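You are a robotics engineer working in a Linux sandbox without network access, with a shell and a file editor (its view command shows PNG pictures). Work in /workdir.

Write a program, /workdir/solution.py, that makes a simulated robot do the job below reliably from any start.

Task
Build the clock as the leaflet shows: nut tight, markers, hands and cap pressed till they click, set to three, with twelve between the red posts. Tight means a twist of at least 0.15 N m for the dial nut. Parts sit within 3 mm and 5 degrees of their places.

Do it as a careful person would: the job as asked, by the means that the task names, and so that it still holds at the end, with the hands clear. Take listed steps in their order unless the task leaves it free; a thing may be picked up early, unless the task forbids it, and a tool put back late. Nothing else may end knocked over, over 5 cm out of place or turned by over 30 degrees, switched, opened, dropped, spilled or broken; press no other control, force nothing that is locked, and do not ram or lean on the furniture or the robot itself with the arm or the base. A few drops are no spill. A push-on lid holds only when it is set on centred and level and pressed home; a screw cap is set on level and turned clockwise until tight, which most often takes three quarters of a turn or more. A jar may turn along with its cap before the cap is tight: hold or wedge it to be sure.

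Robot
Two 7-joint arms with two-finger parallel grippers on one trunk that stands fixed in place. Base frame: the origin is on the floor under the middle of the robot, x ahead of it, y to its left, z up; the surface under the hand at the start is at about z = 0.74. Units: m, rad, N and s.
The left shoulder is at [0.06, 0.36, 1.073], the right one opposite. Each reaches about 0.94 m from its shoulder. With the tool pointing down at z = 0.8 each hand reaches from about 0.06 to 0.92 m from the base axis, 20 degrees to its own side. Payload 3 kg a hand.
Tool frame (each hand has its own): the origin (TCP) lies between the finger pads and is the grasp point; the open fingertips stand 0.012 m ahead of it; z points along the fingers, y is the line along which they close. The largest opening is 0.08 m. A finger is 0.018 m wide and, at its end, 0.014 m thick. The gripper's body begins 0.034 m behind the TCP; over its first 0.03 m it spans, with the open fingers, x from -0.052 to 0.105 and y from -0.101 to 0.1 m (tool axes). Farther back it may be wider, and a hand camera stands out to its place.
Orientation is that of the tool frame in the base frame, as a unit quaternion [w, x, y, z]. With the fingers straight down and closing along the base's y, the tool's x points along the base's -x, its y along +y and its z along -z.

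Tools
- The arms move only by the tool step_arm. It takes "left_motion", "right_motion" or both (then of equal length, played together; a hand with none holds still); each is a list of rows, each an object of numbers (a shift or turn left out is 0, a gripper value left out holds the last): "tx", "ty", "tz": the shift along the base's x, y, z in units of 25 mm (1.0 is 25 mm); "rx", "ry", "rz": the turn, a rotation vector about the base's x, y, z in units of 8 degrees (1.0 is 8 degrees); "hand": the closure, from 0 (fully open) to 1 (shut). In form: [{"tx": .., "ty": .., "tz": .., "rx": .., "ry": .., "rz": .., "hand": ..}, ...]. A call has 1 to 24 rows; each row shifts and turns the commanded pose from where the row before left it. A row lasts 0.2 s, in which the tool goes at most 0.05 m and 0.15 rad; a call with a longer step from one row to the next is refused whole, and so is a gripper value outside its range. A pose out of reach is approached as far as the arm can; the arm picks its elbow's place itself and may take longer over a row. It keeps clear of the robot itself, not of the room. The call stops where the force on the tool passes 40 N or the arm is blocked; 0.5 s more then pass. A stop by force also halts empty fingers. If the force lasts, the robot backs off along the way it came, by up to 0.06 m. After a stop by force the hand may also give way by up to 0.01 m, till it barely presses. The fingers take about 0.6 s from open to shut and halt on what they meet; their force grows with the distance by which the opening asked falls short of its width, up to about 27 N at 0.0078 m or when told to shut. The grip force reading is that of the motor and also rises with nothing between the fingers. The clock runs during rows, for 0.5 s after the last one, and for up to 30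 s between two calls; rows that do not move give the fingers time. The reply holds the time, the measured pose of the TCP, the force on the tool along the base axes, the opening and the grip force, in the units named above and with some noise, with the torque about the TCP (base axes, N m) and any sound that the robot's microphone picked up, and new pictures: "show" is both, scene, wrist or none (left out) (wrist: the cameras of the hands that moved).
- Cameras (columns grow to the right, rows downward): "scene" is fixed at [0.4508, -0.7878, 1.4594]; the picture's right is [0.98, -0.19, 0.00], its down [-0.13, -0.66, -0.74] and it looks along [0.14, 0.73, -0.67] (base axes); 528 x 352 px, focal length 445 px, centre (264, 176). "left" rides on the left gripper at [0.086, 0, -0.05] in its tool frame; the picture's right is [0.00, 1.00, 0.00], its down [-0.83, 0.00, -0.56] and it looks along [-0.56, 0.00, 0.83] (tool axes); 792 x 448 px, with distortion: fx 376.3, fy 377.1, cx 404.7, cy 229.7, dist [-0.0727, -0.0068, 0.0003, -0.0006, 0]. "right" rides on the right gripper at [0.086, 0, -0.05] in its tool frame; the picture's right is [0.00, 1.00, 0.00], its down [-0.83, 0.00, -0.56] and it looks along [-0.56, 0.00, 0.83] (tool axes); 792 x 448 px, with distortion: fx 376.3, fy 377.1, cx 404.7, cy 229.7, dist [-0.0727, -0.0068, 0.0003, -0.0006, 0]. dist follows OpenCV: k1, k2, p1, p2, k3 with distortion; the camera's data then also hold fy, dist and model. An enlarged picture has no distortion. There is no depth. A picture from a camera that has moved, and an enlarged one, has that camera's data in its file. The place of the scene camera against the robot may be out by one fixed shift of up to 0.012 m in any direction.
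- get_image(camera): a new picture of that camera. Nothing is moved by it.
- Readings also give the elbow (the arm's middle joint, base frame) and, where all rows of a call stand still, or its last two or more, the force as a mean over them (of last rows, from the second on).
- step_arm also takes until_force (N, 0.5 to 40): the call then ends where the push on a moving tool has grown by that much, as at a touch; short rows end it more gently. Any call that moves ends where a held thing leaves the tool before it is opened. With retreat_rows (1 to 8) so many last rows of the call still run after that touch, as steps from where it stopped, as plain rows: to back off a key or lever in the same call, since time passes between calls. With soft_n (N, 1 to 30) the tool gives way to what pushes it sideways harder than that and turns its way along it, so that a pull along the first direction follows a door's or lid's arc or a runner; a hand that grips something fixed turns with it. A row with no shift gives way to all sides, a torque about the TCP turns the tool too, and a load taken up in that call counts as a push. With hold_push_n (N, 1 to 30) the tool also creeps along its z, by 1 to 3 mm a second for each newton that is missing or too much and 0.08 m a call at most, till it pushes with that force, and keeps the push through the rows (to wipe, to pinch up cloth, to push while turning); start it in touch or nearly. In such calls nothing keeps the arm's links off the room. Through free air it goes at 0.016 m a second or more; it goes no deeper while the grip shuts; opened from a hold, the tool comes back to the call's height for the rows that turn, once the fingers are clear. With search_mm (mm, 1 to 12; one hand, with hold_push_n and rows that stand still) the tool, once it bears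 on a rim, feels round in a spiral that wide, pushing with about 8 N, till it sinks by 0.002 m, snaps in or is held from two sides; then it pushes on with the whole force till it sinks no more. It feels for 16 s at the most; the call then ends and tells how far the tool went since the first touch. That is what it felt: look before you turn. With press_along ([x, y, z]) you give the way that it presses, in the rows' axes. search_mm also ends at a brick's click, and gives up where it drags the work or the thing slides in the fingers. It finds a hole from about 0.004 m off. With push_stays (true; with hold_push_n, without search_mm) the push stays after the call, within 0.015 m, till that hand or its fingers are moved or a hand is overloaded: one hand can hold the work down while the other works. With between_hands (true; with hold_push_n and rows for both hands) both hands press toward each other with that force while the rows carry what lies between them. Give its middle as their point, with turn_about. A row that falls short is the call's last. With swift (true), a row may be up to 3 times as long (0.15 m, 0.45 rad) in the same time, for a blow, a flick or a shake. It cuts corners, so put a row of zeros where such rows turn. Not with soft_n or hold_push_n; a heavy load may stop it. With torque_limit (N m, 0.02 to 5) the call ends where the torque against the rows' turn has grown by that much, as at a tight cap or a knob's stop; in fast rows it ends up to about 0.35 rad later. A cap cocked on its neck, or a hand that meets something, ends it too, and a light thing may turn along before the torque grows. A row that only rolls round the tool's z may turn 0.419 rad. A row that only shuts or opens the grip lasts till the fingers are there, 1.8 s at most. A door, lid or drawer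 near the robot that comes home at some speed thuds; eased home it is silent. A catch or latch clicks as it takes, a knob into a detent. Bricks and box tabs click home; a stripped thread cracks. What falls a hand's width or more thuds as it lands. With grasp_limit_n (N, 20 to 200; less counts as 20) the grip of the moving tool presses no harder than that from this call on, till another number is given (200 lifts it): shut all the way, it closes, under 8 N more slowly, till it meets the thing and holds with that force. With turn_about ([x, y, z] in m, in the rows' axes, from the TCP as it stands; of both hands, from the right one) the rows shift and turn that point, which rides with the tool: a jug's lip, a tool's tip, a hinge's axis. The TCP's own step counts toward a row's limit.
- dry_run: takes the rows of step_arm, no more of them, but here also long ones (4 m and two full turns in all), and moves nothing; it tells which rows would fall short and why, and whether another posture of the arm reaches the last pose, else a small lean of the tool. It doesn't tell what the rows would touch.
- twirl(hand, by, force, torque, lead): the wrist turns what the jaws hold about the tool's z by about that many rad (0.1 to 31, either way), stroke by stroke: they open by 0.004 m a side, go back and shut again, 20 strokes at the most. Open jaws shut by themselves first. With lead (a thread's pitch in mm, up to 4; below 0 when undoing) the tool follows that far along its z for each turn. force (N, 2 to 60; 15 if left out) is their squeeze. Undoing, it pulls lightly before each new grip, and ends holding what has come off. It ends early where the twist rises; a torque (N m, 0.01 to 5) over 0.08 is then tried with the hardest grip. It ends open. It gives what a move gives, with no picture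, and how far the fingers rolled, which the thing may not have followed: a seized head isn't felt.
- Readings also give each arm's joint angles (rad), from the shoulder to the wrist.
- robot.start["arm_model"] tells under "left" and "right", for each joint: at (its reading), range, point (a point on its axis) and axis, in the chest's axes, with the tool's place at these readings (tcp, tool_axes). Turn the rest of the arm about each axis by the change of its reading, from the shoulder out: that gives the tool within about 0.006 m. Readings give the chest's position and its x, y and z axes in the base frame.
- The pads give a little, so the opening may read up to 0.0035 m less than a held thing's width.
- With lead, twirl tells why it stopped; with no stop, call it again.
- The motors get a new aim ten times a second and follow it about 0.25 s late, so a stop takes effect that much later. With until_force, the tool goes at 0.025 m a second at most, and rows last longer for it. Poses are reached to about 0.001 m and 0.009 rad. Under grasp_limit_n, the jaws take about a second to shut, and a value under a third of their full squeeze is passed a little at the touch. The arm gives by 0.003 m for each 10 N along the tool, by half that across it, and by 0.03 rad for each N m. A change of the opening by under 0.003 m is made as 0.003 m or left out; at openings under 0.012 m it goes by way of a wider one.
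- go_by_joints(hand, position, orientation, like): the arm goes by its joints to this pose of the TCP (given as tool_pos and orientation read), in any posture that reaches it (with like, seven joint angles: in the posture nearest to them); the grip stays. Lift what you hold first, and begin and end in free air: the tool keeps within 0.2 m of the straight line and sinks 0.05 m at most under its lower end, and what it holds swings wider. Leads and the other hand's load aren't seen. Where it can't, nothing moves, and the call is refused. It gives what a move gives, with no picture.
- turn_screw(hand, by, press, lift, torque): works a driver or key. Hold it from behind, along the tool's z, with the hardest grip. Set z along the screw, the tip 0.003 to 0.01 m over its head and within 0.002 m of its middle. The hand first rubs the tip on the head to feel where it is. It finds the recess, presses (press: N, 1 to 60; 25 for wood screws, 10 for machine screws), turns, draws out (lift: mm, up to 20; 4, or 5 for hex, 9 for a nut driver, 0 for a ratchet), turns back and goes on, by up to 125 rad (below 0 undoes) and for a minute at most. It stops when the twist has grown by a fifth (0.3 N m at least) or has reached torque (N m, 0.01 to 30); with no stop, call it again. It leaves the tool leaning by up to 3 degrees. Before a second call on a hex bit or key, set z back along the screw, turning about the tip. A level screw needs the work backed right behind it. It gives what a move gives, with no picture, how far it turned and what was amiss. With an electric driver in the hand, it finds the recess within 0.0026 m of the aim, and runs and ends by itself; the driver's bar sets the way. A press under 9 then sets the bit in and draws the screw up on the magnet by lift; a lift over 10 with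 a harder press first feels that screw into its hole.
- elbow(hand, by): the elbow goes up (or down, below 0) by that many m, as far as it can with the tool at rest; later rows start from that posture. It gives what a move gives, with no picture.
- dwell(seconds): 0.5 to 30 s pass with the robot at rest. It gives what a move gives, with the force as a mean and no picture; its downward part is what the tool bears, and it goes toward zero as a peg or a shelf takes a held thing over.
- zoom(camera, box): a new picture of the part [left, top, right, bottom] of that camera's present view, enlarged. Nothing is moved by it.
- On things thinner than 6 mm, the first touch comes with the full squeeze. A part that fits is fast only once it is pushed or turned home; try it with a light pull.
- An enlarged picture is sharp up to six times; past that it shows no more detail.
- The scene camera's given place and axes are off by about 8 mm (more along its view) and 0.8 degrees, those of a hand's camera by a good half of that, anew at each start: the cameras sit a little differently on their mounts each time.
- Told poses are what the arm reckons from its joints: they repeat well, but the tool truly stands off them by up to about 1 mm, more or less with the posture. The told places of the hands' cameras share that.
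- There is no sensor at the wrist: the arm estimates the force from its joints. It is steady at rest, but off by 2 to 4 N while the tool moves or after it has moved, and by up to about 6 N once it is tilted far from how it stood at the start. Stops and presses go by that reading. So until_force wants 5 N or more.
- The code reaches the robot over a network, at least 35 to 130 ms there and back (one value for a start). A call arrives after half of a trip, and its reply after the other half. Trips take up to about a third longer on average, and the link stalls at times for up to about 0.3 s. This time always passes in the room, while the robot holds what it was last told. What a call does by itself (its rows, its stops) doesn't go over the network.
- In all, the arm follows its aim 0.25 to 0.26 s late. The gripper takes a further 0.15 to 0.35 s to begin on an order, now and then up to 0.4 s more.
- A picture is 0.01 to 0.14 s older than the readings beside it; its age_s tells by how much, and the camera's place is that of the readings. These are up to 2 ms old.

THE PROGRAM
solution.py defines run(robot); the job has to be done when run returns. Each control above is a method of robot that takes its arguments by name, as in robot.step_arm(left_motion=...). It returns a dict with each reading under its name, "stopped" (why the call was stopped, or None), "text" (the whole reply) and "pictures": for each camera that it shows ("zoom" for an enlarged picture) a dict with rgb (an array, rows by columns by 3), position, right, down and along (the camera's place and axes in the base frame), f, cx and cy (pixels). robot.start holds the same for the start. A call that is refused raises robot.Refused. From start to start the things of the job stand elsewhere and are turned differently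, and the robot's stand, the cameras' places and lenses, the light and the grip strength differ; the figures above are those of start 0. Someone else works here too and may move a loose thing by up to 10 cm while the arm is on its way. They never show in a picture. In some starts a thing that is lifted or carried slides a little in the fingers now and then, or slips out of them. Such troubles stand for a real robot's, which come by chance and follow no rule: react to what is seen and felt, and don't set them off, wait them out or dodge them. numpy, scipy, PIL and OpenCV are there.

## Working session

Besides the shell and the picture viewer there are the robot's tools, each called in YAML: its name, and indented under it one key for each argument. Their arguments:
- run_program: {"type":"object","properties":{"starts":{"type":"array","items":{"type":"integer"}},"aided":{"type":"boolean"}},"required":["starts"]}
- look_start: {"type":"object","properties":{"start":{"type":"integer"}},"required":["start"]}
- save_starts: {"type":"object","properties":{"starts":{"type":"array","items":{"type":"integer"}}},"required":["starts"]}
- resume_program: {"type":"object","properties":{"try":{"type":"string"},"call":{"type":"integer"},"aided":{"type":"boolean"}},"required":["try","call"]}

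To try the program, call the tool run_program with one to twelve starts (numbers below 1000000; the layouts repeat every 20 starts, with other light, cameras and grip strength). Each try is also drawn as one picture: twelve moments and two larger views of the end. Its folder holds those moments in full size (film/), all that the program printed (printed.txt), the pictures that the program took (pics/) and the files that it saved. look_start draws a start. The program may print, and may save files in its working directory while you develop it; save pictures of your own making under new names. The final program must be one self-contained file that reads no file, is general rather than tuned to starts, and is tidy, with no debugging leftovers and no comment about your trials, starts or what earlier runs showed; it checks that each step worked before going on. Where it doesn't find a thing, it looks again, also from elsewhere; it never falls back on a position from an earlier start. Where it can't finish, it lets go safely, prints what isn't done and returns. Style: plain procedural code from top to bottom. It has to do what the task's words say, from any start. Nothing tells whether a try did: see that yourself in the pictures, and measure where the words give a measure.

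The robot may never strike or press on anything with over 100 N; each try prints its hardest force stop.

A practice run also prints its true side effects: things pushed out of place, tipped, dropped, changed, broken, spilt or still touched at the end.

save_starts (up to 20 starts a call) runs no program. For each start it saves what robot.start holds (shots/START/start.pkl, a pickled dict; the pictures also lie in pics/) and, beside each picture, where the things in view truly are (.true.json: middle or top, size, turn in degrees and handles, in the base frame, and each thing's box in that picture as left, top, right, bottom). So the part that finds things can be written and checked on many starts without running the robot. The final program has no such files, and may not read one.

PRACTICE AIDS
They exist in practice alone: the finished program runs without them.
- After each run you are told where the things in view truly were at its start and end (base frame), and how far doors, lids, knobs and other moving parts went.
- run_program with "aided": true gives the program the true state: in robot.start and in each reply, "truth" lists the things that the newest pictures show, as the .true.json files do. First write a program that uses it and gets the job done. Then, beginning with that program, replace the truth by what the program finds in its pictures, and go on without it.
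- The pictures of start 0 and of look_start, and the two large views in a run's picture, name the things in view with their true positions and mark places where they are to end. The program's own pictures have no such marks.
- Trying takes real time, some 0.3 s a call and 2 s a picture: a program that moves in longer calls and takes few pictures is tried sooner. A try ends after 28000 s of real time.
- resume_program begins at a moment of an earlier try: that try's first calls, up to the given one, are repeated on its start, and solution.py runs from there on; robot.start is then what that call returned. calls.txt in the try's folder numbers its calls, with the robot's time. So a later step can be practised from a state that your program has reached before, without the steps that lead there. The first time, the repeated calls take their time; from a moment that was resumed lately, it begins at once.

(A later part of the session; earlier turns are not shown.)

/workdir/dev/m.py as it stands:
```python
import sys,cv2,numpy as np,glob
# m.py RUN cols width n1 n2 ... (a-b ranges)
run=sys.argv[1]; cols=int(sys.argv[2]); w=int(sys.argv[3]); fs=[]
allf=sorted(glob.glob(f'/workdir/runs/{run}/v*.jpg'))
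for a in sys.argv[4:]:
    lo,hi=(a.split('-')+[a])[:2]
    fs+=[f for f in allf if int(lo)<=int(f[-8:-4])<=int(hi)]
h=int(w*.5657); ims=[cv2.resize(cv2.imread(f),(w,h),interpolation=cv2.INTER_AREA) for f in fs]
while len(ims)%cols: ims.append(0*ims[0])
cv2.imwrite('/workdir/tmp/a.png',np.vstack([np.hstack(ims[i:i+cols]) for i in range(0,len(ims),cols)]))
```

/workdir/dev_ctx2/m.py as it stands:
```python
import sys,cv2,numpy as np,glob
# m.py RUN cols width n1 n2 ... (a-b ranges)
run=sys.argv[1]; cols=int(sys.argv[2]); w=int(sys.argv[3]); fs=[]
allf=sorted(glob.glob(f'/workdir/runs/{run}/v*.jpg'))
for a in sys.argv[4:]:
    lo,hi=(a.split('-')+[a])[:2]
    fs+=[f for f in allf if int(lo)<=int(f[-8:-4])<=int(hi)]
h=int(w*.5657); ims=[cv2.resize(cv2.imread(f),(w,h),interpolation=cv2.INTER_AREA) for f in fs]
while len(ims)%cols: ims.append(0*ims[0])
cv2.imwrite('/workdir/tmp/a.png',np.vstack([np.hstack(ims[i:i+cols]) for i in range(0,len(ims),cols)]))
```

```bash
cd /workdir; grep -v "^  #" runs/023_start14/log.txt | cut -c1-130 | sed 's/  */ /g' | awk '/^==/{printf "\n%s\n",$0;next}{printf "%s;",$0}' | cut -c1-900; echo; grep "heard" runs/023_start14/log.txt | cut -c1-150
```

```text
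== step 9 neutral call 299 real 0 elbow y 0.00

== step 10 marker 0 call 302 real 3 elbow y 0.36
 part large marker [405.63 264.61 766.79] 0.98 [True, True]; grip [0.56 0. 5.31] 0 111; dial [ 0.12 2.13 -0.24] 0.87; held [-0.19 0.34 5.29] was [0.56 0. 5.31] [-0. -0. 0.] 0.6; hole 0 [-0.44 0.1 0.03] 1.0; down [ 1.09 -0.13 0.46]; pushed [ 1.39 -0.23 -0.94] 1; clicks 1; sits large marker [ 0.91 -0.05 -0.76] 0.0 0.92;
== step 11 marker 9 call 334 real 25 elbow y 0.34
 part large marker [405.76 126.12 767.48] 0.99 [True, True]; grip [0.04 0. 5.62] 0 33; dial [-0.13 -0.86 0.44] 0.99; held [-0.57 0.34 5.61] was [0.04 0. 5.62] [-0. -0. -0.] 0.7; hole 9 [-0.34 -0.17 0.09] 1.0; down [0.87 0.23 0.14]; pushed [ 1.17 0.13 -1.16] 1; clicks 1; sits large marker [ 0.43 -0.29 -0.85] 0.0 0.93;
== step 12 marker 3 call 363 real 48 elbow y 0.36
 part large marker [405.58 218.72 767.42] 0.93 [True, True]; grip [0.03 0. 4.98] 0 65; dial [-0.01 1.01 -0.36] 0.98; held [-0.44 0.39 4.98] was [0.03 0. 4.98] [ 0. 0. -0.] 0.67; hole 3 [-0.33 -0.18 0.07] 1.0; down [0.54 0.05 0.69]; pushed [ 0.84 0.15 -0.61] 1; clicks 1; sits large marker [ 0.8 -0.11 -0.96] 0.0 0.93;
== step 13 marker 6 call 397 real 73 elbow y 0.36
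 part large marker [405.77 172.59 767.13] 1.0 [True, True]; grip [0.12 0. 5.77] 0 33; dial [-0.3 -0.02 0.05] 1.0; held [-0.43 0.37 5.76] was [0.12 0. 5.77] [-0. -0. -0.] 0.73; hole 6 [-0.4 0.43 0.05] 1.0; down [1.13 0.09 0.09]; pushed [ 1.23 -0.41 -1.31] 1; clicks 1; sits large marker [ 0.87 0.38 -0.99] 0.0 0.9;
== step 14 marker 10 call 424 real 93 elbow y 0.33
 part small marker [449.58 125.66 767.55] 1.0 [True, True]; grip [-0.41 0. 4.55] -30 18; dial [-0.11 -0.24 0.52] 0.94; held [-0.97 0.36 4.54] was [-0.41 0. 4.55] [ 0. 0. -0.] 0.5; hole 10 [-0.67 -0.67 0.02] 0.83; down [0.97 0.12 2.17]; pushed [ 1.07 0.32 -1.13] 1; clicks 1; sits small marker [ 0.09 -0.45 -1.09] 0.0 0.82;
== step 15 marker 1 call 456 real 120 elbow y 0.39
 part small marker [449.78 264.78 766.9 ] 0.95 [True, True]; grip [0.62 0. 5.71] 0 111; dial [ 0.04 -0.18 -0.2 ] 0.95; held [-0.61 0.39 5.7 ] was [0.62 0. 5.71] [ 0. -0. 0.] 0.47; hole 1 [-0.44 0.36 0.04] 1.0; down [ 0.06 -0.04 3.76]; searched [ 0.76 0.16 -0.44]; pushed [ 0.46 0.26 -1.44] 1; clicks 1; sits small marker [-0.66 0.62 -1.25] 0.0 0.9;
== step 16 marker 2 call 485 real 146 elbow y 0.39
 part small marker [449.76 218.61 767.33] 0.95 [True, True]; grip [0.74 0. 5.07] 0 65; dial [-1.56 0.37 -0.16] 0.89; held [0.4 0.47 5.08] was [0.74 0. 5.07] [ 0. -0. -0.] 0.57; hole 2 [-0.09 0.06 0.04] 1.0; down [ 0.29 -0.05 0.48]; pushed [ 0.89 -0.05 -0.62] 1; clicks 1; sits small marker [ 0.9 0.07 -0.86] 0.0 0.95;
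== step 17 marker 4 call 512 real 166 elbow y 0.34
 part small marker [449.3 172.65 767.71] 0.91 [True, True]; grip [-0.39 0. 5.69] 0 19; dial [-0.01 -0.1 -0.03] 0.96; held [-0.58 0.64 5.7 ] was [-0.39 0. 5.69] [-0. 0. 0.] 0.47; hole 4 [-0.37 0.26 0.05] 1.0; down [ 0.65 -0.49 0.89]; pushed [ 0.45 0.01 -0.51] 1; clicks 1; sits small marker [ 0.96 0.16 -0.88] 0.0 0.95;
== step 18 marker 5 call 539 real 186 elbow y 0.32
 part small marker [493.93 264.63 766.79] 0.98 [True, True]; grip [0.25 0. 4.81] 0 110; dial [ 0.03 0.14 -0.03] 1.0; held [-0.66 0.35 4.79] was [0.25 0. 4.81] [ 0. -0. -0.] 0.64; hole 5 [-0.35 0.07 0.05] 1.0; down [ 0.27 -0.46 4.1 ]; searched [ 0.57 -0.56 -0.2 ]; pushed [ 1.17 -0.86 -1.4 ] 0; top press [ 0.17 -0.35 0.33]; clicks 1; sits small marker [ 0.06 -0.45 -1.21] 0.0 0.9;
== step 19 marker 7 call 572 real 221 elbow y 0.34
 part small marker [493.54 218.61 767.44] 0.72 [True, True]; grip [-0.35 0. 4.46] 0 64; dial [-1.09 -0.16 -0. ] 0.93; held [-0.85 0.48 4.48] was [-0.35 0. 4.46] [ 0. -0. 0.] 0.63; hole 7 [-0.21 0.47 0.07] 1.0; down [0.43 0.45 0.47]; pushed [ 1.13 -0.35 -0.93] 1; clicks 1; sits small marker [ 0.93 0.45 -1.18] 0.0 0.95;
== step 20 marker 8 call 599 real 241 elbow y 0.33
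 part small marker [493.82 172.63 767.29] 0.97 [True, True]; grip [-0. 0. 5.81] 0 18; dial [-0.02 0.16 -0.37] 0.92; held [-0.83 0.42 5.81] was [-0. 0. 5.81] [0. 0. 0.] 0.53; hole 8 [0.1 0.09 0.05] 0.92; down [0.79 0.24 0.39]; pushed [ 1.09 0.04 -0.81] 1; clicks 1; sits small marker [ 0.93 0.19 -1.29] 0.0 0.92;
== step 21 marker 11 call 626 real 260 elbow y 0.31
 part small marker [493.74 126.32 767.35] 1.0 [True, True]; grip [0.22 0. 4.75] -60 9; dial [ 0.23 -0.07 0.17] 0.88; held [0.04 0.57 4.76] was [0.22 0. 4.75] [ 0. -0. -0.] 0.6; hole 11 [-0.39 0.21 0.05] 1.0; down [ 0.81 -0.05 0.67]; pushed [ 0.71 -0.05 -0.53] 1; clicks 1; sits small marker [ 0.94 -0.1 -0.84] 0.0 0.95;
== step 22 hour call 655 real 280 elbow y 0.30
 part hour hand [ 402.89 -367.67 757.73] 0.86 [True, True]; grip [-0.15 0. 6.17] 172 114; held [-0.98 0.31 6.12] was [-0.15 0. 6.17] [ 0. 0. -1.24] 0.89; held [-0.93 0.3 6.09] was [-0.98 0.31 6.12] [-0. 0. 0.01] 0.85; shaft [589.41 -46.77 773.55] [-3.5 -1.29 -0.1 ] 0.85; down [0.12 1. 3.16]; pushed [0.02 0.9 1.76] 1; clicks 1; sits hour hand [-0.09 0.46 1.97] 0.2 0.87;
== step 23 minute call 691 real 315 elbow y 0.39
 part minute hand [600.59 216.49 757.27] 0.81 [True, True]; grip [-0.4 0. 5.93] -17 51; held [-0.59 0.4 5.93] was [-0.4 0. 5.93] [-0. -0. -0.07] 0.71; held [-0.6 0.41 5.93] was [-0.59 0.4 5.93] [-0. -0. 0.24] 0.81; shaft [590.52 -45.66 773.48] [ 1.11 1.11 -0.07] 0.96; down [ 0.38 -0.21 3.29]; pushed [ 0.38 -0.01 1.69] 1; clicks 1; sits minute hand [-0.35 0.15 2.27] 0.0 0.69;
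== step 24 cap call 719 real 339 elbow y 0.39
 part cap [560.4 110.01 757.04] 0.86 [True, True]; grip [-0.19 0. 5.36] -90 4; held [0. 0.4 5.37] was [-0.19 0. 5.36] [-0. -0. -0.] 0.53; held [0.1 0.43 5.37] was [0. 0.4 5.37] [0. 0. 0.] 0.63; shaft [590.13 -45.49 773.52] [-0.39 0.17 0.04] 0.62; down [ 0.57 -0.38 2.71]; pushed [ 0.77 -0.28 1.61] 1; clicks 1; sits cap [-0.81 -0.07 2.05] 0.0 0.47;
== step 25 end call 749

  #330 t595 step_arm 8 {'hold_push_n': 20} l [666.4 -45.2 813.4] F[-5.  4. 20.] w14.4 heard: snap
  #359 t634 step_arm 8 {'hold_push_n': 20} r [ 592.6 -119.5  814.1] F[-4. -2. 19.] w14.2 heard: snap
  #393 t673 step_arm 8 {'hold_push_n': 20} l [592.   27.5 813.4] F[-6.  4. 21.] w14.4 heard: snap
  #420 t704 step_arm 8 {'hold_push_n': 20} l [519.6 -46.1 813.6] F[-4.  6. 20.] w14.2 heard: snap
  #452 t745 step_arm 8 {'hold_push_n': 20} r [ 627.8 -109.4  813.2] F[-5. -3. 18.] w10.6 heard: snap
  #481 t785 step_arm 8 {'hold_push_n': 20} l [654.5  -8.4 813.7] F[-12.   8.  20.] w10.3 heard: snap
  #508 t815 step_arm 8 {'hold_push_n': 20} l [627.6  18.  813.7] F[-8.  5. 20.] w10.1 heard: snap
  #535 t846 step_arm 8 {'hold_push_n': 20} l [552.8  17.2 814.4] F[-8.  7. 20.] w10.1 heard: snap
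  #569 t891 step_arm 8 {'hold_push_n': 30} l [527.1  -9.7 821.5] F[-8.  8. 30.] w0.0 heard: snap
  #595 t919 step_arm 8 {'hold_push_n': 20} l [527.1 -83.4 812.9] F[-6.  5. 19.] w10.3 heard: snap
  #622 t949 step_arm 8 {'hold_push_n': 20} l [ 554.5 -109.3  814. ] F[-4.  6. 19.] w10.1 heard: snap
  #651 t983 step_arm 8 {'hold_push_n': 20} l [653.9 -81.  813.4] F[-6.  7. 20.] w10.8 heard: snap
  #687 t1035 step_arm 8 {'hold_push_n': 20} r [589.7 -46.8 826.9] F[-9. -3. 21.] w12.7 heard: snap
  #715 t1072 step_arm 8 {'hold_push_n': 20} l [590.3 -46.1 835.1] F[-8.  6. 20.] w13.0 heard: snap
  #744 t1106 step_arm 8 {'hold_push_n': 20} l [591.  -46.2 843.5] F[-3.  5. 20.] w11.0 heard: snap
```

View /workdir/runs/023_start14/film.png

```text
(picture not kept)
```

```bash
cd /workdir; python3 dev/m.py 023_start14 3 660 480-484 676-690 708-718 724-749; ls runs/023_start14/v07*.jpg | wc -l
```

```text
9
```

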